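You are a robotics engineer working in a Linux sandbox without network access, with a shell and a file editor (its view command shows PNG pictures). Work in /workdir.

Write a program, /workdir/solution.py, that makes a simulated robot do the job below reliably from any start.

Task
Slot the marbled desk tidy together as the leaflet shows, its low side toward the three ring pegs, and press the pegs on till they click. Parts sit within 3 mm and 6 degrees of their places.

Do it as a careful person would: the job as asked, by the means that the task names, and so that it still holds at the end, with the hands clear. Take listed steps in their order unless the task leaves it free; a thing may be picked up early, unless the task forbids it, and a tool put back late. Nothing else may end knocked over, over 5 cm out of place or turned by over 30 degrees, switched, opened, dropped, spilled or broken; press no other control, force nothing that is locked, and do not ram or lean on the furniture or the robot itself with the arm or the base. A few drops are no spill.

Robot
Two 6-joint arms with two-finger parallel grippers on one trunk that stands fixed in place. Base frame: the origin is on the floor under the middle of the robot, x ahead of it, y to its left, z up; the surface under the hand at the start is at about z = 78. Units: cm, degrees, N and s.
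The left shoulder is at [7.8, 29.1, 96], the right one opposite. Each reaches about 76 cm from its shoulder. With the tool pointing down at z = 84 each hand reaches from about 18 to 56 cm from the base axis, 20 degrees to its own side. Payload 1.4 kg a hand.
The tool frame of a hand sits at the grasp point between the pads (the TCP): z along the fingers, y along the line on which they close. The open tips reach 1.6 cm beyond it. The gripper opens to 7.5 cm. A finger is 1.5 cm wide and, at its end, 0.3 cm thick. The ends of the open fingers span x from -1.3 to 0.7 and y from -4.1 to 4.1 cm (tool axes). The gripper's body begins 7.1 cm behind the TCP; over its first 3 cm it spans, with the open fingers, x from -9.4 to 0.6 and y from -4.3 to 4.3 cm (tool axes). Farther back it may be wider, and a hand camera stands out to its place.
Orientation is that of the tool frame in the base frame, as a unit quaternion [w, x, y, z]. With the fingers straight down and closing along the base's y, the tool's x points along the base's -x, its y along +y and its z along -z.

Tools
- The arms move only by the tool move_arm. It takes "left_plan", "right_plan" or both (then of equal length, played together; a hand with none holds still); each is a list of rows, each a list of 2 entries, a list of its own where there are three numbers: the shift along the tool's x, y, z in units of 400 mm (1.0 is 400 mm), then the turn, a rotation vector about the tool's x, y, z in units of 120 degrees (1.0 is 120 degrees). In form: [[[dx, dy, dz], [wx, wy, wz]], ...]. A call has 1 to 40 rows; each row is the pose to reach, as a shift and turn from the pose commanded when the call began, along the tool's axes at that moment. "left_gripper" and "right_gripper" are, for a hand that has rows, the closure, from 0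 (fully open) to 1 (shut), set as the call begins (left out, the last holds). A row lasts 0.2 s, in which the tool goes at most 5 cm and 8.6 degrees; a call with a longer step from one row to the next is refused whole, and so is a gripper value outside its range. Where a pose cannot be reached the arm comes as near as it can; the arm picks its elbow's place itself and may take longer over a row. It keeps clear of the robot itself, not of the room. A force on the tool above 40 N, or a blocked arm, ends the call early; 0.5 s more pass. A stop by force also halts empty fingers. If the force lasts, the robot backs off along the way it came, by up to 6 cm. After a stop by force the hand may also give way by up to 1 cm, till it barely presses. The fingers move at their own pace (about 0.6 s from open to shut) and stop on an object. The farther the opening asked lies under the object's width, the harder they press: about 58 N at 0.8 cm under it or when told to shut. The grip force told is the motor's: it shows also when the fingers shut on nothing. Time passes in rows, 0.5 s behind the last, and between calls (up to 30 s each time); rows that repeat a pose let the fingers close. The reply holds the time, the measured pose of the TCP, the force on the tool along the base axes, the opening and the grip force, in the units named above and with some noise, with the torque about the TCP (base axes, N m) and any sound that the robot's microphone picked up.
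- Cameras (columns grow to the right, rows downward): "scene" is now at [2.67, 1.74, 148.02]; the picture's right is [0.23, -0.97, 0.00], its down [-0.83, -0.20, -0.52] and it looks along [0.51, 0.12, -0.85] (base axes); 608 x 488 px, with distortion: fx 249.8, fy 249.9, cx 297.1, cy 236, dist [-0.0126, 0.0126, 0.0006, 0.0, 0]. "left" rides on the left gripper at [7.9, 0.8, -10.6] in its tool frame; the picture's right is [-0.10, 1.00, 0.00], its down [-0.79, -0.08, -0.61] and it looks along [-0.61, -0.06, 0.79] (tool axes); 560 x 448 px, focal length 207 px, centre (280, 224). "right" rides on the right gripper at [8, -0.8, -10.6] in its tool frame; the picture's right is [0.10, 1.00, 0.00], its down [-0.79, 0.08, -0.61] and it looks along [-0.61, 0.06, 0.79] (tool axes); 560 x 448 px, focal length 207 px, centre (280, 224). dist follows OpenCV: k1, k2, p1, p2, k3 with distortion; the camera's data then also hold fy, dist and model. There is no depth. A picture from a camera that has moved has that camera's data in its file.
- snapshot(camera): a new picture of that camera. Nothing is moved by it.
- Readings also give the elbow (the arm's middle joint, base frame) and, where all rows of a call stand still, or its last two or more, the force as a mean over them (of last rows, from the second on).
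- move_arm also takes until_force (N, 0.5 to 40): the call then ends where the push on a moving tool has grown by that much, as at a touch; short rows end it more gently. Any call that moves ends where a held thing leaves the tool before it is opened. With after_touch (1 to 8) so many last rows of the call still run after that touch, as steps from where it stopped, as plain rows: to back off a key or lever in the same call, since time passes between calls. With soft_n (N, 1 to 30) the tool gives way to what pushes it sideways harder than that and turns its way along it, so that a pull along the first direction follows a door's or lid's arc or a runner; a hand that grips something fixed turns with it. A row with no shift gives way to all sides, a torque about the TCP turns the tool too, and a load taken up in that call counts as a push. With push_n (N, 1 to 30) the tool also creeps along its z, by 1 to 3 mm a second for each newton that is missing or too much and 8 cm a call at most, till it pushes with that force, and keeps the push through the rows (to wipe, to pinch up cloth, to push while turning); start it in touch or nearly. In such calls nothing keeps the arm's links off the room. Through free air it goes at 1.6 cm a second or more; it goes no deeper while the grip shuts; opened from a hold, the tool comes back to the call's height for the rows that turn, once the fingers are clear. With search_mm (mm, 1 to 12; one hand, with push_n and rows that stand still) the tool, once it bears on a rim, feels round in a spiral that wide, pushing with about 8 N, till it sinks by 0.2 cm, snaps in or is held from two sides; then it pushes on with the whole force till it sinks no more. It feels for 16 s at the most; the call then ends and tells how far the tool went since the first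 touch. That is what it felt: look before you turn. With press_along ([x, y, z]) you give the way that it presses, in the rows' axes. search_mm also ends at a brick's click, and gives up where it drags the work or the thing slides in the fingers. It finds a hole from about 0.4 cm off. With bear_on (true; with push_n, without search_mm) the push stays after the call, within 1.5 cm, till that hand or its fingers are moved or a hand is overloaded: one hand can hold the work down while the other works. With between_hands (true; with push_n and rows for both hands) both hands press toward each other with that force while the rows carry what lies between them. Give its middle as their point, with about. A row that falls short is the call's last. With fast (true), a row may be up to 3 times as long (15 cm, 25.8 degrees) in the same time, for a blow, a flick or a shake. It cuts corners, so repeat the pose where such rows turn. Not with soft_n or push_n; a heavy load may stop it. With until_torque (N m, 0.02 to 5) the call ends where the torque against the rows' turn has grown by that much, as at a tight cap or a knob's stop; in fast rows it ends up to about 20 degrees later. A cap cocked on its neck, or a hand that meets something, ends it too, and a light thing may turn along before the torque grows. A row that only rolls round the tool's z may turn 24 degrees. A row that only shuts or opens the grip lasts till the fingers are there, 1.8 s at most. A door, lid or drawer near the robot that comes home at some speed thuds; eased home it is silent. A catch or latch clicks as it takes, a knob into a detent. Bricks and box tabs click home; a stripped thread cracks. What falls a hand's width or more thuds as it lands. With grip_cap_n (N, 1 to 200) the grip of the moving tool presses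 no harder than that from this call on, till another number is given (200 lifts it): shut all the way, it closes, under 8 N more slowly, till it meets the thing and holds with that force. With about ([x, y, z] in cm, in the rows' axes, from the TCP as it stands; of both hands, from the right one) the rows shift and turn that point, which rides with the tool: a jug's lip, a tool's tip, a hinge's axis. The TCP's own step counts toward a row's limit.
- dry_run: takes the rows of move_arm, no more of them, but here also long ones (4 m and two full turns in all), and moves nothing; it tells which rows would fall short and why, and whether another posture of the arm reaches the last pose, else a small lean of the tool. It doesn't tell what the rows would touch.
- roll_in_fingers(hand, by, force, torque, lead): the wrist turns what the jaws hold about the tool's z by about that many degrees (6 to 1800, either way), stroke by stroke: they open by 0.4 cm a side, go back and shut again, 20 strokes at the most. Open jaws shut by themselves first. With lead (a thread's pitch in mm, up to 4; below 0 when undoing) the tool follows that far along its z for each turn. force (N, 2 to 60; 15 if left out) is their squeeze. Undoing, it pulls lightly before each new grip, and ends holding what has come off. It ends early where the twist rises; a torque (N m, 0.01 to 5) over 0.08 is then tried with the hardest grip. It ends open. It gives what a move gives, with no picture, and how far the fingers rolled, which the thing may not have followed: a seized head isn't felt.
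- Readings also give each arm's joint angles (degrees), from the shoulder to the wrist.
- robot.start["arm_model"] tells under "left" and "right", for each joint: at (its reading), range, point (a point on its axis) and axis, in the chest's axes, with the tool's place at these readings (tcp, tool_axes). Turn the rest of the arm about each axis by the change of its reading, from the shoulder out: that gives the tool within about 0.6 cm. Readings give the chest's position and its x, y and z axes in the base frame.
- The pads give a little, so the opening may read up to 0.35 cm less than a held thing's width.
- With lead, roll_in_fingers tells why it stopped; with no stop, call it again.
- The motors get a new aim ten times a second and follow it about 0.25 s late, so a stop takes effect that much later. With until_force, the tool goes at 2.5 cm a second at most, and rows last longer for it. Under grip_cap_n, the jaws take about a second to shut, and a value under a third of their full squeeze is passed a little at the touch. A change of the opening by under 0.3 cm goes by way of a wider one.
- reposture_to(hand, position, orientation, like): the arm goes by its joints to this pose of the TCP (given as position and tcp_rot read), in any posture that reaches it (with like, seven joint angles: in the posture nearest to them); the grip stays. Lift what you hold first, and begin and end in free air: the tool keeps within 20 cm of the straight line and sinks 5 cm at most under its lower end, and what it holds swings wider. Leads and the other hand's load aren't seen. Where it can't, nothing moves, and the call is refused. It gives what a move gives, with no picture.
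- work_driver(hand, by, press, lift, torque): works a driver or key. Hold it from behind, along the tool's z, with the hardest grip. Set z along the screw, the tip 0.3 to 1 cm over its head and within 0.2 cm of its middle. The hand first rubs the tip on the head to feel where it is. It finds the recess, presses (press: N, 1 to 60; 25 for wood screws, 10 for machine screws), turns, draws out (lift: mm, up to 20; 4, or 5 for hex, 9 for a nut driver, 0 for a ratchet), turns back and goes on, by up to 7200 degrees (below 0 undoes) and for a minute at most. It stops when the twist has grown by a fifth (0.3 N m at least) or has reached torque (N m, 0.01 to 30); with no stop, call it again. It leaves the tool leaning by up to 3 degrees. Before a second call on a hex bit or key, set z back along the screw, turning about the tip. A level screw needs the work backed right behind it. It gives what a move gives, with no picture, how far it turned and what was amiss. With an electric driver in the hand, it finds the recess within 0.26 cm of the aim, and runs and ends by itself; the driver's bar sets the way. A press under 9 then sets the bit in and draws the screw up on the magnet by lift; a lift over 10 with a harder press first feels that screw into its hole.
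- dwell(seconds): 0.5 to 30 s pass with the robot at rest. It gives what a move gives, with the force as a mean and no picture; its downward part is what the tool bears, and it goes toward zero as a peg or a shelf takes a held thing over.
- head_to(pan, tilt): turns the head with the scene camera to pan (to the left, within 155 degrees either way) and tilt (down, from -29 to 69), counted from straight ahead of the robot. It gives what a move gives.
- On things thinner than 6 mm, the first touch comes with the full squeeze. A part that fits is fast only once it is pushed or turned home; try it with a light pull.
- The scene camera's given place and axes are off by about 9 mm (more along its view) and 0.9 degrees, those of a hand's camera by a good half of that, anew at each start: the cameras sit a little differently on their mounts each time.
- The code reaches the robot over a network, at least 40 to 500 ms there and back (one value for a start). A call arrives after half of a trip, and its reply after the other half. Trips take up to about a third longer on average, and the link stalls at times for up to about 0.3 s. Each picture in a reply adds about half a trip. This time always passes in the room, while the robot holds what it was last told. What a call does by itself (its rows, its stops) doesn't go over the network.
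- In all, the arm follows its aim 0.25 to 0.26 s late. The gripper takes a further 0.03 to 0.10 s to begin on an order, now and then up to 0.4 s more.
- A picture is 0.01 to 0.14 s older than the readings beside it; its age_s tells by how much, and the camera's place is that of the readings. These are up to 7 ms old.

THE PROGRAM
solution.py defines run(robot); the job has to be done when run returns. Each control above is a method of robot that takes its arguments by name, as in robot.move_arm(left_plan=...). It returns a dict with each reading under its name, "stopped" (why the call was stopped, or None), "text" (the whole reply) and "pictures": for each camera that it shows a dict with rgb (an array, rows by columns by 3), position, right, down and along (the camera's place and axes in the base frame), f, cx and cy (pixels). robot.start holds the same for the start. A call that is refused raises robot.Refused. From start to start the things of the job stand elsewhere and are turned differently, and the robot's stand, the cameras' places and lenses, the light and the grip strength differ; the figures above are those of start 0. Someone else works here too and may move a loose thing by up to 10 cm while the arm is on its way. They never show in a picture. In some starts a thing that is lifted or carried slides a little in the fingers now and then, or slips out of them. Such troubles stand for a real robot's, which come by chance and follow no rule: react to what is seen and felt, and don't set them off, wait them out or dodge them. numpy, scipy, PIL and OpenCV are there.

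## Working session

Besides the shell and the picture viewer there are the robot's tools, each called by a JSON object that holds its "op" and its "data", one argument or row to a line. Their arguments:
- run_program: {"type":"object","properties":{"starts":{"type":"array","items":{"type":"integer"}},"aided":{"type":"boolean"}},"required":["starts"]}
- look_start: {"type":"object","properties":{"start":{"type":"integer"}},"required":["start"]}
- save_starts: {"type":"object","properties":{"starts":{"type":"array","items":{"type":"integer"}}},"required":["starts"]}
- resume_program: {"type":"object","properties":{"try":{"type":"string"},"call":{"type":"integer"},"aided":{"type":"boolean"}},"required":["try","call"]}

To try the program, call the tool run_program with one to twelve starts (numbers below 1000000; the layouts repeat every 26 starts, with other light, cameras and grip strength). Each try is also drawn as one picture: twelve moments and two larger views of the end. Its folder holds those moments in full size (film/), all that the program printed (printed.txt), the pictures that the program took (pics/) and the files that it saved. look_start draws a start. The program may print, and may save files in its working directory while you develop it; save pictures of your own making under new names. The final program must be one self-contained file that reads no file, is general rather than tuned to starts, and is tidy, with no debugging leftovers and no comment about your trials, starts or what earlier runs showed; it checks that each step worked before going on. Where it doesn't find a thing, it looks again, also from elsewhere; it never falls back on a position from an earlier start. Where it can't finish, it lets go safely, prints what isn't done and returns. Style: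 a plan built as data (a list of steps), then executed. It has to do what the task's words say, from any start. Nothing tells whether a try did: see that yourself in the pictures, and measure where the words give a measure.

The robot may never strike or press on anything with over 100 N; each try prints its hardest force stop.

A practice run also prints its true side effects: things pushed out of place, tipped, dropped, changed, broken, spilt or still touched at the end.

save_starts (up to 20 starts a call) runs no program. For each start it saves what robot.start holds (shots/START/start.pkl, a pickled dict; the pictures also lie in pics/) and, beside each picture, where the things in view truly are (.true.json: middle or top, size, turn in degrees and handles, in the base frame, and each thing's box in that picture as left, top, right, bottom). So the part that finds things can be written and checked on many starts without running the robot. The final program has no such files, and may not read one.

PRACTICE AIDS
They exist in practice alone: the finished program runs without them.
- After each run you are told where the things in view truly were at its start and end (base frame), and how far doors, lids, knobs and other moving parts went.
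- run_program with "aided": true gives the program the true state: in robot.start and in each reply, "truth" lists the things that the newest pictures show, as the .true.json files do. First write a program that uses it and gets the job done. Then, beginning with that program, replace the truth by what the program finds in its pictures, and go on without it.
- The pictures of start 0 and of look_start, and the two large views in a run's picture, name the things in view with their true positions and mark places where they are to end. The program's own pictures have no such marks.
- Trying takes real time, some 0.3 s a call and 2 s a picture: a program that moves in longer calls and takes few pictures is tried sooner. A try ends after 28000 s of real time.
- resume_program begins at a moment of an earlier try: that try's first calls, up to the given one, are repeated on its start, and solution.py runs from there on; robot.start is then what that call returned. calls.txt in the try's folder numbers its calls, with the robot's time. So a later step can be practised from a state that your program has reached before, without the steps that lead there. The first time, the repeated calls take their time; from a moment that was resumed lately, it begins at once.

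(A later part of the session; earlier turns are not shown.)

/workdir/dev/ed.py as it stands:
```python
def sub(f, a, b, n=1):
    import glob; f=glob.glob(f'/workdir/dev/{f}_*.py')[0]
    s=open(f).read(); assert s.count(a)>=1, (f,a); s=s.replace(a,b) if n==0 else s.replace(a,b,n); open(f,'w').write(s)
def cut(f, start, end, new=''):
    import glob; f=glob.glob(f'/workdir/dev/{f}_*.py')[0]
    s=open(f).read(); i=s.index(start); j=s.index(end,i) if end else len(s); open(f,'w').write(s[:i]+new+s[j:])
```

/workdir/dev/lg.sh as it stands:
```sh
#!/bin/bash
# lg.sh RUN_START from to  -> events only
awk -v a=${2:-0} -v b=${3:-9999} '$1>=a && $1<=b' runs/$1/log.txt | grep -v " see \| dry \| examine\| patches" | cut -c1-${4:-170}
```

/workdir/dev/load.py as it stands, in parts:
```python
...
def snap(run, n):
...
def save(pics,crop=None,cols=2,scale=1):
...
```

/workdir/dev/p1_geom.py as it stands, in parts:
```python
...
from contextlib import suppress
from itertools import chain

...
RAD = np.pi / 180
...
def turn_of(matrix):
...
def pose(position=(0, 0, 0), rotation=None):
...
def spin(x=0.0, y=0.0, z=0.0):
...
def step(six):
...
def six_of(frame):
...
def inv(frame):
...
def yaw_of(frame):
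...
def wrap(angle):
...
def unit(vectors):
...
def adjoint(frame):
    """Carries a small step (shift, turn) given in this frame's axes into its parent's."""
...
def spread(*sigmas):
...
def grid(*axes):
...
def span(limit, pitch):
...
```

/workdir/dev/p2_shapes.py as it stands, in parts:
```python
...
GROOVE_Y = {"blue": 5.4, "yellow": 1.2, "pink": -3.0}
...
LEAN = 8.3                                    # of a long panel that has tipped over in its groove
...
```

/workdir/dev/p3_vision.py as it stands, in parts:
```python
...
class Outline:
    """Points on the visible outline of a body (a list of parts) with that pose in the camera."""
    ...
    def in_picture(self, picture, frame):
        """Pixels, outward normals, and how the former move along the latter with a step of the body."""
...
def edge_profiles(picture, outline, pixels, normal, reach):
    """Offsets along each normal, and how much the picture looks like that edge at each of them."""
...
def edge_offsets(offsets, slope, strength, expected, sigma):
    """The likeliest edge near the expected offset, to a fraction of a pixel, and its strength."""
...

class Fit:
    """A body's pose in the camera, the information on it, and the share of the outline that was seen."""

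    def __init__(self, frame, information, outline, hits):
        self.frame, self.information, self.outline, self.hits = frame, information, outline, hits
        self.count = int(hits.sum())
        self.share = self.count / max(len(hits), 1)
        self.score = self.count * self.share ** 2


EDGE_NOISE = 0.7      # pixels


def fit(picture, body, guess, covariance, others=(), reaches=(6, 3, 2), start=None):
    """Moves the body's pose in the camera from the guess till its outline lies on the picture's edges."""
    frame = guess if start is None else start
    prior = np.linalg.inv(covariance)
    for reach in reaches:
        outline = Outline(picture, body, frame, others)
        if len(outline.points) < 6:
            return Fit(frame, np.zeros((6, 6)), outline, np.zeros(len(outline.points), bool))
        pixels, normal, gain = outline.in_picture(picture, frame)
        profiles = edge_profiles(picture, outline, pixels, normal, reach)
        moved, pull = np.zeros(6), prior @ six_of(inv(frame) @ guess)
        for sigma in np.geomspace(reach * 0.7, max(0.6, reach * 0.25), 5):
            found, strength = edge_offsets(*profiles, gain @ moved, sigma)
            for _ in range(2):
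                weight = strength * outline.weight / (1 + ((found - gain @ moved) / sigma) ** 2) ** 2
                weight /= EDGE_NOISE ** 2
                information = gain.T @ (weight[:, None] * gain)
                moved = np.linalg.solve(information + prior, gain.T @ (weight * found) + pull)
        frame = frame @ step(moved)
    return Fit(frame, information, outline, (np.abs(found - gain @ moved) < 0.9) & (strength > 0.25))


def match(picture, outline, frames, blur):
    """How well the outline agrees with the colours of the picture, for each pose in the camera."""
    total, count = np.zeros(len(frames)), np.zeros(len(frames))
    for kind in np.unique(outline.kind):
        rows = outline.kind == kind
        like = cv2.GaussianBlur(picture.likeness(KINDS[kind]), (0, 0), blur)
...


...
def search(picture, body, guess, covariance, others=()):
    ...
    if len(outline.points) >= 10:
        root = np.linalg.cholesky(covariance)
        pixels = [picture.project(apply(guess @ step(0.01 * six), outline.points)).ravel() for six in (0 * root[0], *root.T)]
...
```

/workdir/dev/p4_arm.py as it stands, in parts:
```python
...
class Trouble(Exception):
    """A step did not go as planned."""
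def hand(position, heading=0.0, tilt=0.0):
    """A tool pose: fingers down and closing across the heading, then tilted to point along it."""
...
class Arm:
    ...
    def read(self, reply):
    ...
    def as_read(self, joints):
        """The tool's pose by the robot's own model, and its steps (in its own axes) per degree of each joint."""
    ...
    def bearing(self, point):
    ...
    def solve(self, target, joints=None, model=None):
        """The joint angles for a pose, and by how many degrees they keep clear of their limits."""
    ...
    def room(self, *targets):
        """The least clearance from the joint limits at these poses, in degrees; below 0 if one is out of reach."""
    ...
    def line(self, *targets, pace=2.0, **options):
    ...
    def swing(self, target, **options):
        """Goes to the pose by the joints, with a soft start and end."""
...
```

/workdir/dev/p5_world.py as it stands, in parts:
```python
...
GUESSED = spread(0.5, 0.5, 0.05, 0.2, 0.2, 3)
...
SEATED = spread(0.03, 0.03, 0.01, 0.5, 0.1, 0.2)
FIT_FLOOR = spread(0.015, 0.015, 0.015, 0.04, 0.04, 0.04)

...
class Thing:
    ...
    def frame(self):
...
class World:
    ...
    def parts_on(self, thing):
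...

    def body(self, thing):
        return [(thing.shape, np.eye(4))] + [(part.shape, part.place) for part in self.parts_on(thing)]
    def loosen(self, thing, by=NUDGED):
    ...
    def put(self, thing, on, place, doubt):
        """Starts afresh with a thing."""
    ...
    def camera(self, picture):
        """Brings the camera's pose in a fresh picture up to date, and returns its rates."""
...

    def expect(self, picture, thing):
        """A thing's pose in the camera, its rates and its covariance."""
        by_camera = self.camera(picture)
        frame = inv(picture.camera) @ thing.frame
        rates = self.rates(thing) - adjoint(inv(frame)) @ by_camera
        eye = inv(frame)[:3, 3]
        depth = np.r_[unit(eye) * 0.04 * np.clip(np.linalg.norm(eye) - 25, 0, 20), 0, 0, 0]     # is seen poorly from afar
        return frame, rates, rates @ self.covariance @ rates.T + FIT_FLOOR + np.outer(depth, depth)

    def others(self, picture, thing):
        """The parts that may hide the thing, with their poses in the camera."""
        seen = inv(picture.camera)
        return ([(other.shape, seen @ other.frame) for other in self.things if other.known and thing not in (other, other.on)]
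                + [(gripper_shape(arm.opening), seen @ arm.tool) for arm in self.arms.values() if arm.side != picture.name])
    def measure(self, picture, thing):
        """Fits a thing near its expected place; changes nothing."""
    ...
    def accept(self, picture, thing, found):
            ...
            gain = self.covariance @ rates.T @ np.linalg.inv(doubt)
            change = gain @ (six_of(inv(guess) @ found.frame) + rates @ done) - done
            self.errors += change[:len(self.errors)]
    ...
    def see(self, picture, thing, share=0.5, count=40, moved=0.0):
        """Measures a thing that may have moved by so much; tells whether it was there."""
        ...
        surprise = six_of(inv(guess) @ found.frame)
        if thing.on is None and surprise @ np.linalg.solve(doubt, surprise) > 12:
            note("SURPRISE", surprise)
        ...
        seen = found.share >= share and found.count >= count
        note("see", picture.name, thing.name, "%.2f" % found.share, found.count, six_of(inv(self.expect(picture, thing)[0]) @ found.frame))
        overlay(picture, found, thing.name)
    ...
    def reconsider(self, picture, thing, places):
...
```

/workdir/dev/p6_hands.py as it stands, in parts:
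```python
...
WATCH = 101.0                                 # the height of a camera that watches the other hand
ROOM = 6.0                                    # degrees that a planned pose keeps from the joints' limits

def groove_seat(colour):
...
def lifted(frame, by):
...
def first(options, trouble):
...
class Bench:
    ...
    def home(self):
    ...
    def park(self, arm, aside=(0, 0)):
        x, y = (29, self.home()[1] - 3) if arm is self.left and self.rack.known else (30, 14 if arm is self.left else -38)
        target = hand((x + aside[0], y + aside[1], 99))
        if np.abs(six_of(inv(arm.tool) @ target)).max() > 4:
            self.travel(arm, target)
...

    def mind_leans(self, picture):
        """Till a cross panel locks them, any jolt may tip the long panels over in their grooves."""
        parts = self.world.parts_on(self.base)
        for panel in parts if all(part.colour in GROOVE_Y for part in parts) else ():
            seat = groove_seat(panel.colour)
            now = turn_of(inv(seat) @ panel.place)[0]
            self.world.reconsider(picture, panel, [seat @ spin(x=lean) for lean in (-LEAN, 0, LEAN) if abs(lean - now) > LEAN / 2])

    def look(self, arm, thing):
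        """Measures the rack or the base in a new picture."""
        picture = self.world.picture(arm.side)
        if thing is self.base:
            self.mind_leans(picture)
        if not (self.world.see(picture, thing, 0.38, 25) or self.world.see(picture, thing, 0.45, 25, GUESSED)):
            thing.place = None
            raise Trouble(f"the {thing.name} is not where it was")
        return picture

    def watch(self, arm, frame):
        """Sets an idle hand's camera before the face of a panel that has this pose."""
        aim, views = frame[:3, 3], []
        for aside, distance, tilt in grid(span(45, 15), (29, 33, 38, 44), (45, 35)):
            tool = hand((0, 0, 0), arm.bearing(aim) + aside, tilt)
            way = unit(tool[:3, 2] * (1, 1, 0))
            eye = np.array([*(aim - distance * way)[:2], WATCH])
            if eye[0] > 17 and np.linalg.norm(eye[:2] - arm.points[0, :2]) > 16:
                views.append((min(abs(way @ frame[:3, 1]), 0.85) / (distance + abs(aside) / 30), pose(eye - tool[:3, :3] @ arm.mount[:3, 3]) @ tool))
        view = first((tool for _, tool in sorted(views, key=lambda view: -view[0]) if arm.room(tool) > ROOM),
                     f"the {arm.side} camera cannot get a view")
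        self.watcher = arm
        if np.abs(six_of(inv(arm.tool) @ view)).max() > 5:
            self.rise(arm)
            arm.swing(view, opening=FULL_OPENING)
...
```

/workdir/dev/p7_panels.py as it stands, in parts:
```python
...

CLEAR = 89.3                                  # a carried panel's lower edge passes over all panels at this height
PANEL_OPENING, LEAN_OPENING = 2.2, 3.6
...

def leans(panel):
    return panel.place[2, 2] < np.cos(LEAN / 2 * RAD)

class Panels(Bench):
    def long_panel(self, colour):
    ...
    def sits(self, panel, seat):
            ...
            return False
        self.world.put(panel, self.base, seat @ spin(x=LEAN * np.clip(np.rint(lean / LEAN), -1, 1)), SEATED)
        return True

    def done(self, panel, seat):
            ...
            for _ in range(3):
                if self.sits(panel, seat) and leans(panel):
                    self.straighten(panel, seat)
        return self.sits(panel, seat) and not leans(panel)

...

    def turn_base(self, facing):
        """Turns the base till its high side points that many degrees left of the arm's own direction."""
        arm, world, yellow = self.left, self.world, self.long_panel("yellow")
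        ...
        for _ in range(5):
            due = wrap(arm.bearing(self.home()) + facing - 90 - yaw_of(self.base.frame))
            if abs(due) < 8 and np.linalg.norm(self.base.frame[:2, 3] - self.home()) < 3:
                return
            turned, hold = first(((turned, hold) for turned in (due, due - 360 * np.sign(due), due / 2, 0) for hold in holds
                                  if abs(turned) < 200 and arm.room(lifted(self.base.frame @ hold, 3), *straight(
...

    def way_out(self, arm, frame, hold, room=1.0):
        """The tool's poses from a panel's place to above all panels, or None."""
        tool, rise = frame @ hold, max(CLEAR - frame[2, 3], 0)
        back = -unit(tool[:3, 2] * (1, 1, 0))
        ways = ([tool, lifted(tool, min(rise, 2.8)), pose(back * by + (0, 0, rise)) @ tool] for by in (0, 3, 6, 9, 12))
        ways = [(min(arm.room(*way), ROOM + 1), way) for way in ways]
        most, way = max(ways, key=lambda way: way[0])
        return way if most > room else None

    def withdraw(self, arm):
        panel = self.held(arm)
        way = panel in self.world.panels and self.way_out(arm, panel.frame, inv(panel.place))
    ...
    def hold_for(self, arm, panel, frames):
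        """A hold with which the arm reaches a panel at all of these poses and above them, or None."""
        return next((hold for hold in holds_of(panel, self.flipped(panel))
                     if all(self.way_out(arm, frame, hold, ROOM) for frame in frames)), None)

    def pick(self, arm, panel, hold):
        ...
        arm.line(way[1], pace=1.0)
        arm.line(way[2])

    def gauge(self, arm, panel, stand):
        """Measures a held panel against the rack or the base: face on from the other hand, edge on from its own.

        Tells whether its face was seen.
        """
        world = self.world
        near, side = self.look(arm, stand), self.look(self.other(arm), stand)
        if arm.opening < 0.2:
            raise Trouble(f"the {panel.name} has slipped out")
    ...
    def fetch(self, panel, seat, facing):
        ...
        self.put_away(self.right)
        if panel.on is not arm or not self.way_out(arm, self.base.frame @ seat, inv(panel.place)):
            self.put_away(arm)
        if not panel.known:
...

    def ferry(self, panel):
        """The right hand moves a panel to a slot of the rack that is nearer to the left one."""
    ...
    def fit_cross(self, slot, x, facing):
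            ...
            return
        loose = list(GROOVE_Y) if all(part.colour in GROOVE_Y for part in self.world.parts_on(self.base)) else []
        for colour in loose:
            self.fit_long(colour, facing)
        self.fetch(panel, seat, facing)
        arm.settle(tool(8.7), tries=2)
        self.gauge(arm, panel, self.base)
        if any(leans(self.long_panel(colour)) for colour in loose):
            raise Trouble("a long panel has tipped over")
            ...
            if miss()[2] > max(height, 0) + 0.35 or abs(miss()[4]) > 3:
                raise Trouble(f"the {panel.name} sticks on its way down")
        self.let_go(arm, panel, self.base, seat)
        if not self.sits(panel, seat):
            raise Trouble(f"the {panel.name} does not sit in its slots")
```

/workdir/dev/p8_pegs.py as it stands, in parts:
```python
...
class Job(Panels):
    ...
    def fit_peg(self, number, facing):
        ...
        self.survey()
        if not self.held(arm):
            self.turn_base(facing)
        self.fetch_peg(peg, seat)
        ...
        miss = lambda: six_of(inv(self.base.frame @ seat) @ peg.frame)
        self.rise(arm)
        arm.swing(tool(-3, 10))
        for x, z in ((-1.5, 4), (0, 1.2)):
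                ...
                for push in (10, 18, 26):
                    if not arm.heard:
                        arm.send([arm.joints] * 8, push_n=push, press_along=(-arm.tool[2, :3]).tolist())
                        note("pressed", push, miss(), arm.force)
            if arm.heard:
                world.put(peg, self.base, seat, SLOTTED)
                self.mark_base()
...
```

View /workdir/pics/a.png

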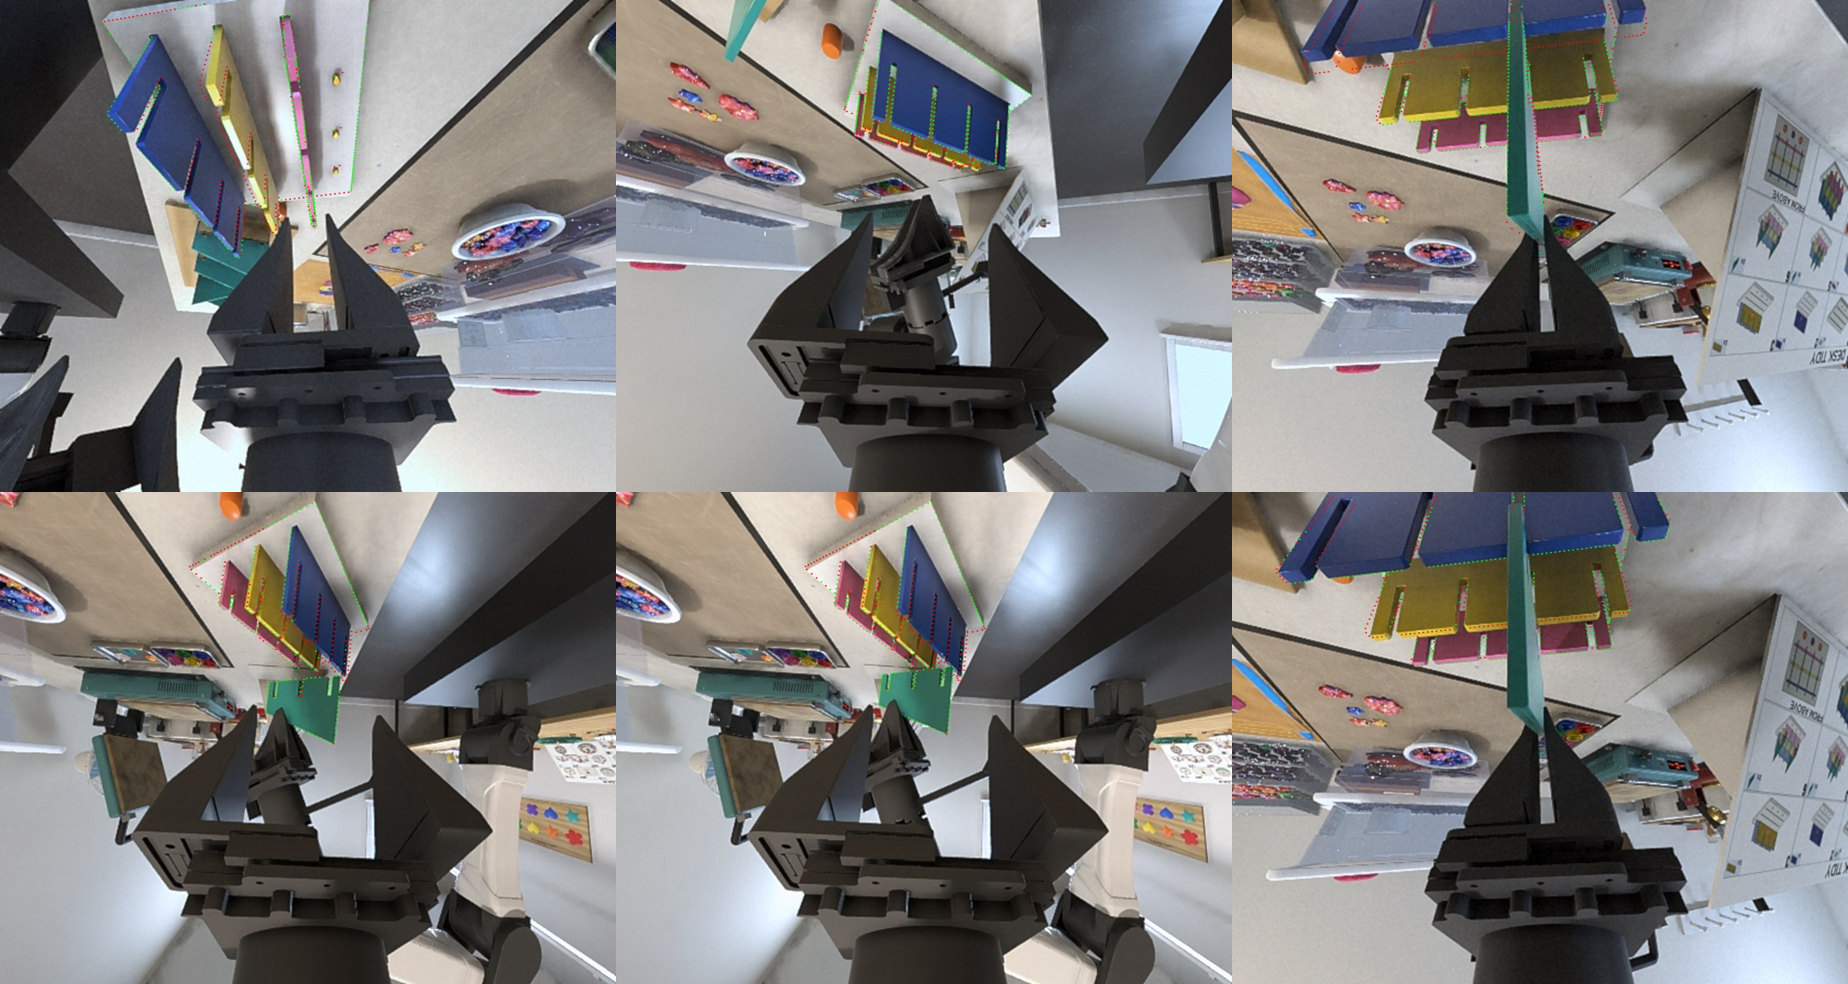

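```bash
cd /workdir && cat > dev/t26.py <<'EOF'
exec(open('dev/load.py').read())
def note(*a): pass
def scan(run,n,which):
    job,p=snap(run,n); w=job.world
    parts=w.parts_on(job.base)
    w.loosen(job.base)
    for panel in parts:
        if panel.colour not in which: continue
        old=panel.place; seat=groove_seat(panel.colour); r=[]
        for lean in (-8.3,-6,-4,-2,0,2,4,6,8.3):
            panel.place=seat@spin(x=lean); f=w.measure(p,job.base); r.append(f.count)
        panel.place=old; print(run,n,p.name[0],panel.colour,r,len(f.hits),flush=True)
for n in (155,179,182): scan('027_start65',n,('blue','yellow','pink'))
job,p=snap('027_start65',155); save([p],crop=(200,0,900,560),scale=1.6)
EOF
python3 dev/t26.py
```

```text
027_start65 155 l blue [144, 147, 154, 175, 213, 213, 201, 177, 148] 417
027_start65 155 l pink [160, 148, 205, 263, 213, 155, 163, 142, 162] 401
027_start65 155 l yellow [212, 226, 218, 240, 213, 212, 213, 212, 214] 415
027_start65 179 r blue [134, 135, 130, 138, 145, 165, 168, 147, 138] 292
027_start65 179 r pink [154, 163, 174, 168, 145, 157, 144, 138, 130] 280
027_start65 179 r yellow [129, 174, 180, 168, 145, 159, 141, 128, 124] 280
027_start65 182 r blue [128, 131, 120, 128, 138, 163, 161, 142, 128] 292
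027_start65 182 r pink [160, 161, 154, 136, 138, 136, 127, 125, 113] 277
027_start65 182 r yellow [125, 155, 163, 146, 138, 138, 132, 115, 116] 280
```

View /workdir/pics/a.png

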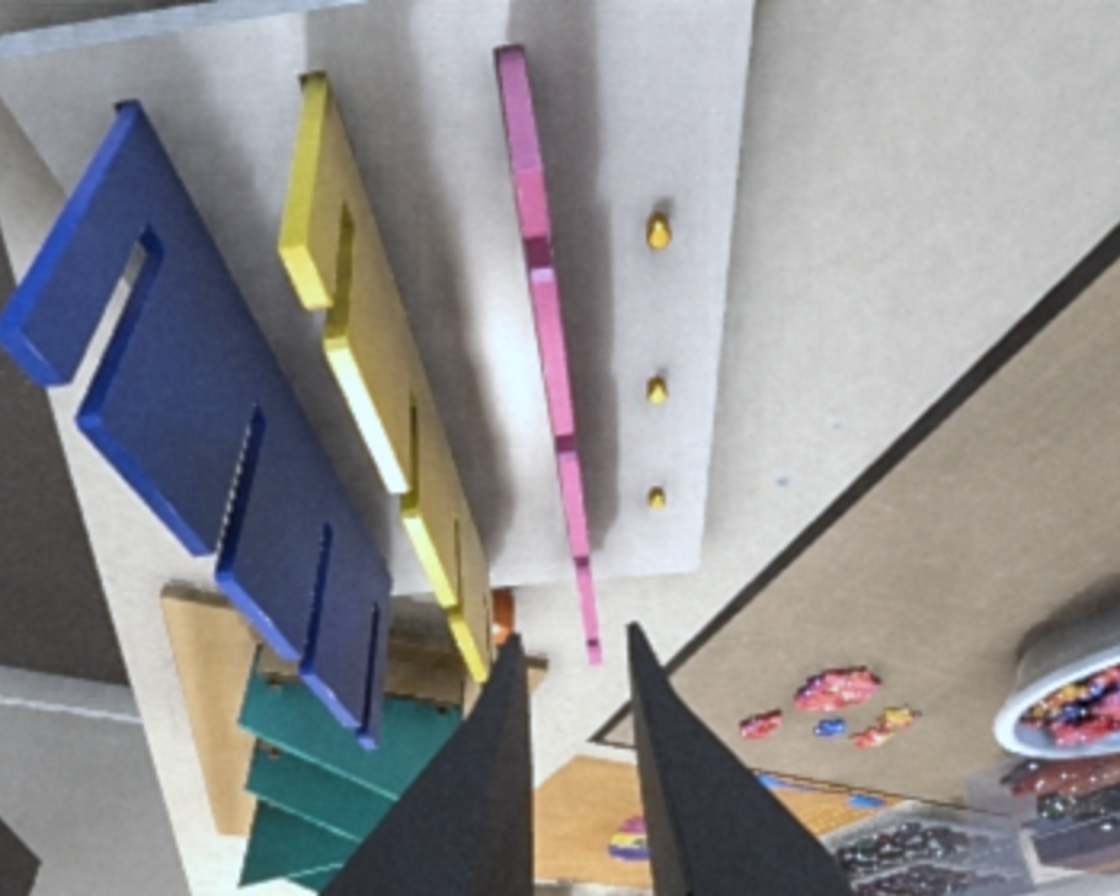

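```bash
cd /workdir && grep -h "pressed\|touch " runs/027_*/log.txt | cut -c1-110 | awk '{print $3,$4,$0}' | grep "^pressed" | cut -d' ' -f3- | head -50; grep -n "other arm" runs/027_*/log.txt runs/026_*/log.txt | cut -c1-260 | head; grep -h -B3 -A8 "'pop'\|pop" runs/027_start70/log.txt | cut -c1-260 | head -40
```

```text
418  759 pressed 10 [ 0.15 -0.11 -0.15 -0.32  0.05 -0.14] [-2.4  0.6 12.4]
489  886 pressed 10 [ 0.11 -0.04 -0.16 -0.07 -0.23 -0.38] [-3.5  1.3 13.6]
446  664 pressed 10 [ 0.18 -0.07 -0.19  0.11 -0.09  0.03] [-3.6  1.4 13.6]
540  804 pressed 10 [ 0.36  0.09 -0.35  0.27 -0.78 -0.12] [-7.4  0.6 13.5]
621  916 pressed 10 [ 0.18  0.11 -0.25 -0.11 -0.    0.43] [-3.4  1.3 12.8]
552  995 pressed 10 [ 0.38 -0.03 -0.27 -0.13  0.06 -0.02] [-1.5  0.7 12.9]
358  538 pressed 10 [ 0.14 -0.12 -0.11 -0.19 -0.04 -0.05] [-5.2  0.4 14.3]
466  693 pressed 10 [ 0.17 -0.16 -0.09 -0.28  0.77 -0.21] [-3.9  0.9 12.7]
505  758 pressed 10 [ 0.17 -0.21 -0.09 -0.46 -0.05  0.06] [-5.6  2.5 13.9]
576  863 pressed 10 [ 0.18 -0.18 -0.08 -0.56  0.29  0.07] [-2.4  1.5 12.3]
360  603 pressed 10 [ 0.18 -0.09 -0.14 -0.09 -0.02 -0.03] [-2.9  1.  13. ]
402  670 pressed 10 [ 0.21 -0.04 -0.28  0.15 -0.4  -0.22] [-5.2  0.2 17.6]
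440  726 pressed 10 [ 0.13 -0.06 -0.21  0.14  0.69 -0.15] [-7.3  1.5 12.7]
333  516 pressed 10 [ 0.03 -0.05 -0.17  0.02  0.16  0.48] [-2.3  0.9 15.6]
405  620 pressed 10 [ 0.11 -0.03 -0.21 -0.1  -0.16  0.02] [-6.1  3.2 21.4]
runs/027_start56/log.txt:325:384  631    REPLY None ['left hand out of reach, approached as far as the arm can: row 4 (row 4: the arm would meet the other arm; short by 1.1 cm and 0.0 degrees)']
runs/027_start69/log.txt:193:268  422    REPLY None ['left hand out of reach, approached as far as the arm can: row 4 (row 4: the arm would meet the other arm; short by 1.2 cm and 0.0 degrees)']
runs/026_start28/log.txt:325:444  626 dry left hand would fall short: row 1 (row 1: the arm would meet the other arm; short by 9.6 c
runs/026_start28/log.txt:390:518  710 dry left hand would fall short: row 1 (row 1: the arm would meet the other arm; short by 3.9 c
runs/026_start28/log.txt:454:597  812 dry left hand would fall short: row 1 (row 1: the arm would meet the other arm; short by 12.9 
runs/026_start29/log.txt:272:349  575 dry left hand would fall short: row 1 (row 1: the arm would meet the other arm; short by 6.5 c
runs/026_start29/log.txt:329:416  675 dry left hand would fall short: row 1 (row 1: the arm would meet the other arm; short by 14.7 
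runs/026_start29/log.txt:362:453  729 dry left hand would fall short: row 1 (row 1: the arm would meet the other arm; short by 10.1 
runs/026_start32/log.txt:357:479  758 dry left hand would fall short: row 1 (row 1: the arm would meet the other arm; short by 11.7 
runs/026_start32/log.txt:417:552  864 dry left hand would fall short: row 1 (row 1: the arm would meet the other arm; short by 12.4 
435  662 touch [ 0.25 -0.03  0.01 -0.25 -1.05 -0.12] [-1.6 -0.3  5.2]
436  664    REPLY stopped in row 7 (left hand): the force on the tool passed its limit at 48 N (the readings are from after the stop); the commanded pose is now the measured one ['heard: snap', 'stopped in row 7 (left hand): the force on the tool passed its li
436  664 TROUBLE the left arm was stopped (stopped in row 7 (left hand): the force on the tool passed its limit at 48 N (the readings are from after the stop); the commanded pose is now the measured one)
439  669    REPLY None ['heard: pop']
441  670 see left base 0.06 29 [ 0.16  0.11  0.15  0.13 -0.03 -0.09]
441  670 see left base 0.13 60 [ 0.32 -0.5   0.15  0.08  0.02 -9.36]
441  670 TROUBLE the base is not where it was
443  672 see left rack 0.78 76 [ 0.06 -0.16 -0.25  0.22  0.01 -0.01]
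443  672 choose left base [('0.79', 488), ('0.42', 253), ('0.40', 257), ('0.28', 73), ('0.28', 80), ('0.79', 486)] [35.65 34.05 79.5 ] -125.00000000000003
445  679 see left base 0.78 355 [-0.05 -0.04  0.01 -0.09  0.08  0.16]
445  679 see left orange peg 0.87 13 [ 0.03  0.    0.01 -0.01 -0.21 -0.  ]
447  681 see left base 0.63 245 [ 0.05  0.05 -0.    0.11  0.07 -0.08]
```

```bash
cd /workdir && grep -h "pressed\|touch \|hover" runs/027_*/log.txt runs/026_*/log.txt | grep -c "pressed 10"; grep -h "pressed 18\|pressed 26" runs/02[67]_*/log.txt; awk '$1>=428 && $1<=441' runs/027_start70/log.txt | cut -c1-600; cat > dev/t27.py <<'EOF'
exec(open('dev/load.py').read())
def note(*a): pass
import re,os
# geometry of the watcher against the working arm
def chainpts(arm):
    tool=arm.tool; pts=arm.as_read(arm.joints)[2]
    return np.vstack([pts[2:],tool[:3,3]])
for run,n in (('027_start56',384),('027_start69',268)):
    for k in range(n-12,n+4):
        if os.path.exists(f'runs/{run}/snap{k:03d}.pkz'):
            job,p=snap(run,k); print(run,k,'L',six_of(job.left.tool)[:3],job.left.tool[:3,2],'R',job.right.tool[:3,3],job.right.tool[:3,2],'base',job.base.frame[:3,3] if job.base.known else None,job.left.joints)
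EOF
python3 dev/t27.py; dev/lg.sh 027_start69 255 275 200;  dev/lg.sh 027_start56 370 390 200
```

```text
32
428  655 see left base 0.90 384 [ 0.05  0.01 -0.01 -0.03  0.09 -0.01]
428  655 see left orange peg 0.27 4 [ 0.01 -0.    0.02  0.    0.01  0.  ]
428  655 see left orange peg 0.73 11 [ 0.17  0.    0.26 -0.01  3.26 -0.  ]
430  657 see left base 0.85 328 [ 0.14  0.04 -0.04  0.03 -0.12 -0.23]
430  657 see left orange peg 0.53 8 [-0.04 -0.    0.03  0.01  0.34  0.  ]
432  658 see left base 0.74 274 [ 0.07  0.08  0.07 -0.02  0.01 -0.15]
432  658 see left orange peg 0.73 11 [ 0.02  0.   -0.02  0.    0.55  0.  ]
433  659 hover [ 0.08 -0.01  0.95 -0.14 -0.27  0.04]
435  662 see left base 0.69 243 [-0.03 -0.03 -0.05 -0.1   0.03 -0.  ]
435  662 see left orange peg 0.73 11 [-0.   -0.   -0.02  0.01 -0.36  0.  ]
435  662 touch [ 0.25 -0.03  0.01 -0.25 -1.05 -0.12] [-1.6 -0.3  5.2]
436  664    REPLY stopped in row 7 (left hand): the force on the tool passed its limit at 48 N (the readings are from after the stop); the commanded pose is now the measured one ['heard: snap', 'stopped in row 7 (left hand): the force on the tool passed its limit at 48 N (the readings are from after the stop); the commanded pose is now the measured one']
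436  664 TROUBLE the left arm was stopped (stopped in row 7 (left hand): the force on the tool passed its limit at 48 N (the readings are from after the stop); the commanded pose is now the measured one)
439  669    REPLY None ['heard: pop']
441  670 see left base 0.06 29 [ 0.16  0.11  0.15  0.13 -0.03 -0.09]
441  670 see left base 0.13 60 [ 0.32 -0.5   0.15  0.08  0.02 -9.36]
441  670 TROUBLE the base is not where it was
027_start56 373 L [31.36 10.52 94.78] [ 0.62 -0.   -0.79] R [28.2  -3.83 98.76] [ 0.24  0.66 -0.71] base [39.4  35.2  79.49] [ 45.84  -8.63 123.66  34.25 116.17  38.5 ]
027_start56 374 L [31.33 10.47 94.78] [ 0.62 -0.01 -0.79] R [28.16 -3.8  98.74] [ 0.24  0.66 -0.71] base [39.39 35.2  79.49] [ 45.84  -8.63 123.66  34.25 116.17  38.5 ]
027_start56 376 L [32.14 10.58 87.54] [ 0.58  0.01 -0.82] R [28.18 -3.81 98.88] [ 0.24  0.66 -0.71] base [39.38 35.21 79.48] [ 43.64   0.07 132.19  19.06 113.81  38.07]
027_start56 379 L [31.37 10.4  85.84] [ 0.62  0.01 -0.78] R [28.18 -3.81 98.86] [ 0.24  0.66 -0.71] base [39.38 35.21 79.48] [ 46.38   0.32 137.58  11.83 116.99  38.62]
027_start69 256 L [49.23 14.46 90.86] [ 0.63  0.31 -0.71] R [42.82 -1.77 96.87] [ 0.13  0.56 -0.81] base [49.37 12.   79.47] [ 30.22  22.13 100.36  25.69 124.77  43.42]
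027_start69 258 L [49.35 14.36 89.3 ] [ 0.63  0.3  -0.71] R [42.82 -1.77 96.87] [ 0.13  0.56 -0.81] base [49.37 11.98 79.47] [ 30.25  23.61 101.98  22.54 124.58  42.96]
027_start69 260 L [49.18 14.45 87.79] [ 0.64  0.3  -0.71] R [42.82 -1.77 96.87] [ 0.13  0.56 -0.81] base [49.37 11.98 79.47] [ 30.25  24.41 104.57  19.09 124.6   43.54]
027_start69 262 L [49.24 14.41 86.66] [ 0.63  0.31 -0.71] R [42.82 -1.77 96.87] [ 0.13  0.56 -0.81] base [49.36 12.01 79.47] [ 30.26  25.65 105.47  17.07 124.6   43.53]
027_start69 264 L [49.31 14.4  85.15] [ 0.63  0.31 -0.71] R [42.82 -1.77 96.87] [ 0.13  0.56 -0.81] base [49.38 12.   79.48] [ 30.23  27.45 106.63  14.21 124.57  43.47]
027_start69 269 L [46.2  12.74 90.98] [ 0.63  0.31 -0.71] R [42.82 -1.77 96.87] [ 0.13  0.56 -0.81] base [49.39 12.02 79.47] [ 34.93  19.47 103.22  28.86 126.82  48.7 ]
027_start69 270 L [46.2  12.74 90.94] [ 0.63  0.31 -0.71] R [42.81 -1.74 96.89] [ 0.13  0.56 -0.81] base [49.4  11.92 79.48] [ 34.93  19.47 103.22  28.86 126.82  48.7 ]
256  400 down 5.7 [-0.02 -0.09  5.74  0.07  0.09  0.04] [0.9 0.1 0.7]
258  404 down 4.2 [-0.08  0.04  4.17 -0.15 -0.03 -0.43] [-0.1  0.6  0.5]
260  407 down 2.8 [ 0.04 -0.02  2.65  0.23  0.03 -0.04] [-0.5  0.5  3. ]
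262  411 down 1.6 [ 0.03 -0.02  1.55  0.13  0.01 -0.04] [-3.9  2.3 -0.2]
264  414 down -0.15 [-0.02  0.05  0.07  0.09 -0.02 -0.23] [ 0.9 -0.6  3.5]
268  422    REPLY None ['left hand out of reach, approached as far as the arm can: row 4 (row 4: the arm would meet the other arm; short by 1.2 cm and 0.0 degrees)']
268  422 TROUBLE the left arm fell short
270  422 ===== 5 fit_cross [0, -2.2, -25]
270  422 turn 106.34576092269998 106.34576092269998
377  620 HOVER [0.1  0.06 2.47 0.2  4.04 0.28]
379  623 RAILS [-0.28  0.06  1.34  0.26  0.73 -0.43] [ 2.3 -2.2  0.1]
380  625 down [ 0.02  0.09 -0.02  0.26  0.05  0.02] [-1.4 -0.5 11.1]
384  631    REPLY None ['left hand out of reach, approached as far as the arm can: row 4 (row 4: the arm would meet the other arm; short by 1.1 cm and 0.0 degrees)']
384  631 TROUBLE the left arm fell short
386  639 real time 1600.8666789531708 cpu 105.841109404
```

```bash
cd /workdir && cp -r dev dev_027 && cat > /tmp/e1.py <<'EOF'
exec(open('dev/ed.py').read())
# ---- hinge fit
sub('p1','from itertools import chain','from itertools import chain, zip_longest')
cut('p3','class Fit:','def match(','''class Fit:
    """A body's pose in the camera, how its parts have tipped, the information on both, and how much of it was seen."""

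    def __init__(self, frame, tipped, information, outline, hits):
        self.frame, self.tipped, self.information, self.outline, self.hits = frame, tipped, information, outline, hits
        self.count = int(hits.sum())
        self.share = self.count / max(len(hits), 1)
        self.score = self.count * self.share ** 2


EDGE_NOISE = 0.7      # pixels


def fit(picture, body, guess, covariance, others=(), reaches=(6, 3, 2), start=None):
    """Moves the body's pose in the camera from the guess till its outline lies on the picture's edges.

    Rows of the covariance beyond the sixth let the body's further parts tip about their own x.
    """
    frame = guess if start is None else start
    prior, tipped = np.linalg.inv(covariance), np.zeros(len(covariance) - 6)
    for reach in reaches:
        parts = [(shape, place @ spin(x=by)) for (shape, place), by in zip_longest(body, (0, *tipped), fillvalue=0)]
        outline = Outline(picture, parts, frame, others)
        if len(outline.points) < 6:
            return Fit(frame, tipped, 0 * prior, outline, np.zeros(len(outline.points), bool))
        pixels, normal, gain = outline.in_picture(picture, frame)
        gain = np.column_stack([gain] + [gain @ adjoint(body[part][1])[:, 3] * (outline.part == part)
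                                         for part in range(1, len(tipped) + 1)])
        profiles = edge_profiles(picture, outline, pixels, normal, reach)
        moved, pull = np.zeros(len(prior)), prior @ np.r_[six_of(inv(frame) @ guess), -tipped]
        for sigma in np.geomspace(reach * 0.7, max(0.6, reach * 0.25), 5):
            found, strength = edge_offsets(*profiles, gain @ moved, sigma)
            for _ in range(2):
                weight = strength * outline.weight / (1 + ((found - gain @ moved) / sigma) ** 2) ** 2
                weight /= EDGE_NOISE ** 2
                information = gain.T @ (weight[:, None] * gain)
                moved = np.linalg.solve(information + prior, gain.T @ (weight * found) + pull)
        frame, tipped = frame @ step(moved[:6]), tipped + moved[6:]
    return Fit(frame, tipped, information, outline, (np.abs(found - gain @ moved) < 0.9) & (strength > 0.25))


''')
sub('p3','root = np.linalg.cholesky(covariance)','root = np.linalg.cholesky(covariance[:6, :6])')
sub('p5','''    def body(self, thing):''','''    def loose_on(self, thing):
        """The long panels on the base, which may tip in their grooves till a cross panel locks them."""
        parts = self.parts_on(thing)
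        return parts if thing is self.base and all(part.colour in GROOVE_Y for part in parts) else []

    def body(self, thing):''')
cut('p5','    def expect(','    def others(','''    def expect(self, picture, thing):
        """A thing's pose in the camera, and the rates and the covariance of it and of the leans of its loose parts."""
        by_camera = self.camera(picture)
        frame = inv(picture.camera) @ thing.frame
        by_leans = np.eye(len(self.covariance))[[part.index[3] for part in self.loose_on(thing)]]
        rates = np.vstack([self.rates(thing) - adjoint(inv(frame)) @ by_camera, by_leans])
        eye = inv(frame)[:3, 3]
        depth = np.r_[unit(eye) * 0.04 * np.clip(np.linalg.norm(eye) - 25, 0, 20), 0, 0, 0]     # is seen poorly from afar
        doubt = rates @ self.covariance @ rates.T
        doubt[:6, :6] += FIT_FLOOR + np.outer(depth, depth)
        return frame, rates, doubt

''')
sub('p5','change = gain @ (six_of(inv(guess) @ found.frame) + rates @ done) - done','change = gain @ np.r_[six_of(inv(guess) @ found.frame) + rates[:6] @ done, found.tipped] - done')
sub('p5','np.linalg.solve(doubt, surprise) > 12','np.linalg.solve(doubt[:6, :6], surprise) > 12')
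sub('p5','''six_of(inv(self.expect(picture, thing)[0]) @ found.frame))''','''six_of(inv(self.expect(picture, thing)[0]) @ found.frame), *([found.tipped, "leans", np.array([turn_of(inv(groove_seat(p.colour)) @ p.place)[0] for p in self.loose_on(thing)]) + found.tipped] if len(found.tipped) else []))''')
sub('p5','FIT_FLOOR =','TIPPED = spread(0, 0, 0, 1.5, 0, 0)\nFIT_FLOOR =')
cut('p6','    def mind_leans(','    def watch(','''    def mind_leans(self, picture):
        """Any jolt may tip the loose panels in their grooves, a little or all the way."""
        for panel in self.world.loose_on(self.base):
            seat = groove_seat(panel.colour)
            now = turn_of(inv(seat) @ panel.place)[0]
            self.world.loosen(panel, TIPPED)
            self.world.reconsider(picture, panel, [seat @ spin(x=lean) for lean in (-LEAN, 0, LEAN) if abs(lean - now) > LEAN / 2])

    def look(self, arm, thing):
        """Measures the rack or the base in a new picture."""
        for _ in range(2):
            picture = self.world.picture(arm.side)
            if thing is self.base:
                self.mind_leans(picture)
            if self.world.see(picture, thing, 0.38, 25) or self.world.see(picture, thing, 0.45, 25, GUESSED):
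                return picture
        thing.place = None
        raise Trouble(f"the {thing.name} is not where it was")

''')
# ---- watcher keeps away from the panel's plane
cut('p6','        aim, views = frame','        self.watcher = arm','''        aim, views = frame[:3, 3], []
        for aside, distance, tilt in grid(span(45, 15), (30, 33, 36, 40, 44), (45, 35)):
            tool = hand((0, 0, 0), arm.bearing(aim) + aside, tilt)
            way = unit(tool[:3, 2] * (1, 1, 0))
            eye = np.array([*(aim - distance * way)[:2], WATCH])
            tool = pose(eye - tool[:3, :3] @ arm.mount[:3, 3]) @ tool
            crowding = max(0, APART - abs((tool[:3, 3] - aim) @ frame[:3, 1]))
            if eye[0] > 17 and np.linalg.norm(eye[:2] - arm.points[0, :2]) > 16:
                views.append((min(abs(way @ frame[:3, 1]), 0.85) / (distance + abs(aside) / 30 + 3 * crowding), tool))
        view = first((tool for _, tool in sorted(views, key=lambda view: -view[0]) if arm.room(tool) > ROOM),
                     f"the {arm.side} camera cannot get a view")
''')
sub('p6','ROOM = 6.0 ','APART = 16.0                                  # its hand keeps that far from the other one\nROOM = 6.0 ')
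# ---- park
sub('p6','''        target = hand((x + aside[0], y + aside[1], 99))
''','''        poses = (hand((x + aside[0], y + aside[1], z), 0, tilt) for z, tilt in ((99, 0), (99, 8), (97, 12), (94, 20)))
        target = first((tool for tool in poses if arm.room(tool) > ROOM + 1), f"the {arm.side} arm cannot get out of the way")
''')
# ---- carry high
sub('p7','''CLEAR = 89.3                                  # a carried panel's lower edge passes over all panels at this height''',
'''CLEAR = (92.0, 90.7, 89.3)                    # heights of a carried panel's lower edge, over all panels; the safest first''')
cut('p7','    def way_out(','    def withdraw(','''    def way_out(self, arm, frame, hold, room=1.0):
        """The tool's poses from a panel's place to above all panels, or None."""
        tool = frame @ hold
        back, rises = -unit(tool[:3, 2] * (1, 1, 0)), np.maximum(np.array(CLEAR) - frame[2, 3], 0)
        low = [tool, lifted(tool, min(rises[-1], 2.8))]
        if arm.room(*low) <= room:
            return None
        highs = [pose(back * by + (0, 0, rise)) @ tool for rise in rises for by in (0, 3, 6, 9, 12)]
        return next((low + [high] for least in (max(room, 1.5 * ROOM), room) for high in highs if arm.room(high) > least), None)

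''')
sub('p7','''        return next((hold for hold in holds_of(panel, self.flipped(panel))
                     if all(self.way_out(arm, frame, hold, ROOM) for frame in frames)), None)''',
'''        return next((hold for room in (2.5 * ROOM, ROOM) for hold in holds_of(panel, self.flipped(panel))
                     if all(self.way_out(arm, frame, hold, room) for frame in frames)), None)''')
cut('p7','        arm.line(way[2])\n        self.watch(','    def ferry(','''        arm.line(way[2])
        self.watch(self.other(arm), panel.frame)
        seen = self.gauge(arm, panel, stand)
        self.watch(self.other(arm), stand.frame @ place)
        if not seen:
            arm.line(lifted(arm.tool, CLEAR[-1] - panel.frame[2, 3]), pace=0.7)
            if not self.gauge(arm, panel, stand):
                raise Trouble(f"the {panel.name} is not seen between the fingers")

''')
# ---- leans
cut('p7','def leans(panel)','class Panels','')
sub('p7','''        self.world.put(panel, self.base, seat @ spin(x=LEAN * np.clip(np.rint(lean / LEAN), -1, 1)), SEATED)
        return True
''','''        play = LEAN * (panel in self.world.loose_on(self.base))
        self.world.put(panel, self.base, seat @ spin(x=np.clip(lean, -play, play)), SEATED)
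        return True

    def leaning(self, by):
        """The loose panels that lean by more than that."""
        return [panel for panel in self.world.loose_on(self.base) if panel.place[2, 2] < np.cos(by * RAD)]
''')
sub('p7','''                if self.sits(panel, seat) and leans(panel):
                    self.straighten(panel, seat)
        return self.sits(panel, seat) and not leans(panel)''','''                if self.sits(panel, seat) and panel in self.leaning(2.7):
                    self.straighten(panel, seat)
        return self.sits(panel, seat)''')
sub('p7','''        loose = list(GROOVE_Y) if all(part.colour in GROOVE_Y for part in self.world.parts_on(self.base)) else []
        for colour in loose:
            self.fit_long(colour, facing)
''','''        loose = self.world.loose_on(self.base) and [self.long_panel(colour) for colour in GROOVE_Y]
        for other in loose:
            self.fit_long(other.colour, facing)
''')
sub('p7','if any(leans(self.long_panel(colour)) for colour in loose):','if self.leaning(3.8):')
sub('p7','''                raise Trouble(f"the {panel.name} sticks on its way down")
''','''                raise Trouble(f"the {panel.name} sticks on its way down")
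        for other in loose:
            self.world.put(other, self.base, groove_seat(other.colour), SEATED)
''')
# ---- re-home
sub('p7','''    def turn_base(self, facing):''','''    def turn_due(self, facing):
        """How far the base has to turn for its high side to point that many degrees left of the arm's own direction."""
        return wrap(self.left.bearing(self.home()) + facing - 90 - yaw_of(self.base.frame))

    def astray(self, facing, distance, angle):
        return abs(self.turn_due(facing)) > angle or np.linalg.norm(self.base.frame[:2, 3] - self.home()) > distance

    def turn_base(self, facing):''')
sub('p7','''        """Turns the base till its high side points that many degrees left of the arm's own direction."""''','''        """Slides the base to its working place and turns it there."""''')
sub('p7','''            due = wrap(arm.bearing(self.home()) + facing - 90 - yaw_of(self.base.frame))
            if abs(due) < 8 and np.linalg.norm(self.base.frame[:2, 3] - self.home()) < 3:
                return
''','''            if not self.astray(facing, 3, 8):
                return
            due = self.turn_due(facing)
''')
sub('p7','''        if panel.on is not arm or not self.way_out(arm, self.base.frame @ seat, inv(panel.place)):
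''','''        if panel.on is not arm or self.astray(facing, 4.5, 20) or not self.way_out(arm, self.base.frame @ seat, inv(panel.place)):
''')
sub('p8','''        if not self.held(arm):
            self.turn_base(facing)''','''        if self.astray(facing, 4.5, 20):
            self.put_away(arm)
        if not self.held(arm):
            self.turn_base(facing)''')
# ---- press
sub('p8','''        self.rise(arm)
        arm.swing(tool(-3, 10))''','''        clicked = lambda: arm.heard.rfind("snap") > arm.heard.rfind("pop")
        self.rise(arm)
        arm.swing(tool(-3, 10))''')
sub('p8','''                    if not arm.heard:
                        arm.send([arm.joints] * 8, push_n=push, press_along=(-arm.tool[2, :3]).tolist())
''','''                    if not clicked():
                        with suppress(Trouble):      # the click itself may count as a blow
                            arm.send([arm.joints] * 8, push_n=push, press_along=(-arm.tool[2, :3]).tolist())
''')
sub('p8','            if arm.heard:\n','            if clicked():\n')
EOF
python3 /tmp/e1.py && grep -h "heard" runs/027_*/log.txt | sed 's/.*heard/heard/' | cut -c1-40 | sort | uniq -c
cat > dev/t28.py <<'EOF'
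exec(open('dev/load.py').read())
def go(run,ns):
  for n in ns:
    job,p=snap(run,n); w=job.world; t=time.time()
    print(run,n,end=' '); job.mind_leans(p); w.see(p,job.base,.38,25)
go('027_start65',(150,155,156,157,178,179,181,182,185))
go('026_start33',(285,286,292,294,296,298))
EOF
python3 dev/t28.py
```

```text
      1 heard: pop']
      1 heard: snap', 'stopped in row 7 (left ha
     26 heard: snap']
027_start65 150     see left base 0.64 296 [-0.02  0.04 -0.26 -1.18 -0.05 -0.21] [-0.91 -3.43] leans [-0.91 -3.43]
027_start65 155     see left base 0.64 254 [ 0.13 -0.07  0.05  0.1   0.14  0.19] [-0.11 -0.96 -2.64] leans [-0.11 -0.96 -2.64]
027_start65 156     see right base 0.90 291 [-0.12  0.09  0.07 -0.42 -0.16 -0.31] [-0.45 -2.46 -5.35] leans [-0.45 -2.46 -5.35]
027_start65 157     see left base 0.64 253 [-0.01  0.02 -0.05 -0.    0.04  0.05] [ 0.15 -0.42 -2.14] leans [ 0.15 -0.42 -2.14]
027_start65 178     see left base 0.72 252 [ 0.13  0.02  0.16 -0.27 -0.14  0.01] [ 1.66 -1.63 -1.79] leans [ 1.66 -1.63 -1.79]
027_start65 179     see right base 0.63 184 [0.02 0.35 0.02 0.08 0.01 0.19] [ 0.24 -1.31 -3.33] leans [ 0.24 -1.31 -3.33]
027_start65 181     see left base 0.72 280 [ 0.    0.07 -0.05 -0.07 -0.18  0.07] [ 2.36 -1.12 -1.02] leans [ 2.36 -1.12 -1.02]
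027_start65 182     see right base 0.56 162 [-0.21  0.16  0.06 -0.03  0.08 -0.01] [-0.07 -1.6  -2.82] leans [-0.07 -1.6  -2.82]
027_start65 185     see left base 0.67 283 [ 0.02  0.08 -0.08 -0.88 -0.48  0.23] [ 1.46 -1.72 -1.94] leans [ 1.46 -1.72 -1.94]
026_start33 285     see left base 0.77 285 [ 0.   -0.17 -0.03 -0.43 -0.32  0.11] [-0.59 -0.81 -0.76] leans [-1.02 -2.74 -1.83]
026_start33 286     see right base 0.61 199 [-0.03  0.42 -0.08  0.1   0.3   0.24] [-1.94 -1.93 -1.69] leans [-2.37 -3.86 -2.75]
026_start33 292     see left base 0.76 313 [ 0.02  0.03 -0.01 -0.43 -0.1   0.06] [-0.97 -0.88 -0.96] leans [-1.4  -2.82 -2.02]
026_start33 294     see left base 0.73 297 [-0.09  0.15 -0.01 -0.35  0.1  -0.42] [-5.18 -0.42 -0.89] leans [-5.61 -2.35 -1.96]
026_start33 296     see left base 0.77 325 [-0.01 -0.17  0.05 -0.13  0.06 -0.02] [ 1.24 -3.45  1.49] leans [-7.06 -5.39  0.43]
026_start33 298     see left base 0.85 375 [-0.01 -0.16 -0.01 -0.14 -0.13  0.08] [ 1.31 -4.86  1.45] leans [-6.99 -6.79  0.38]
```

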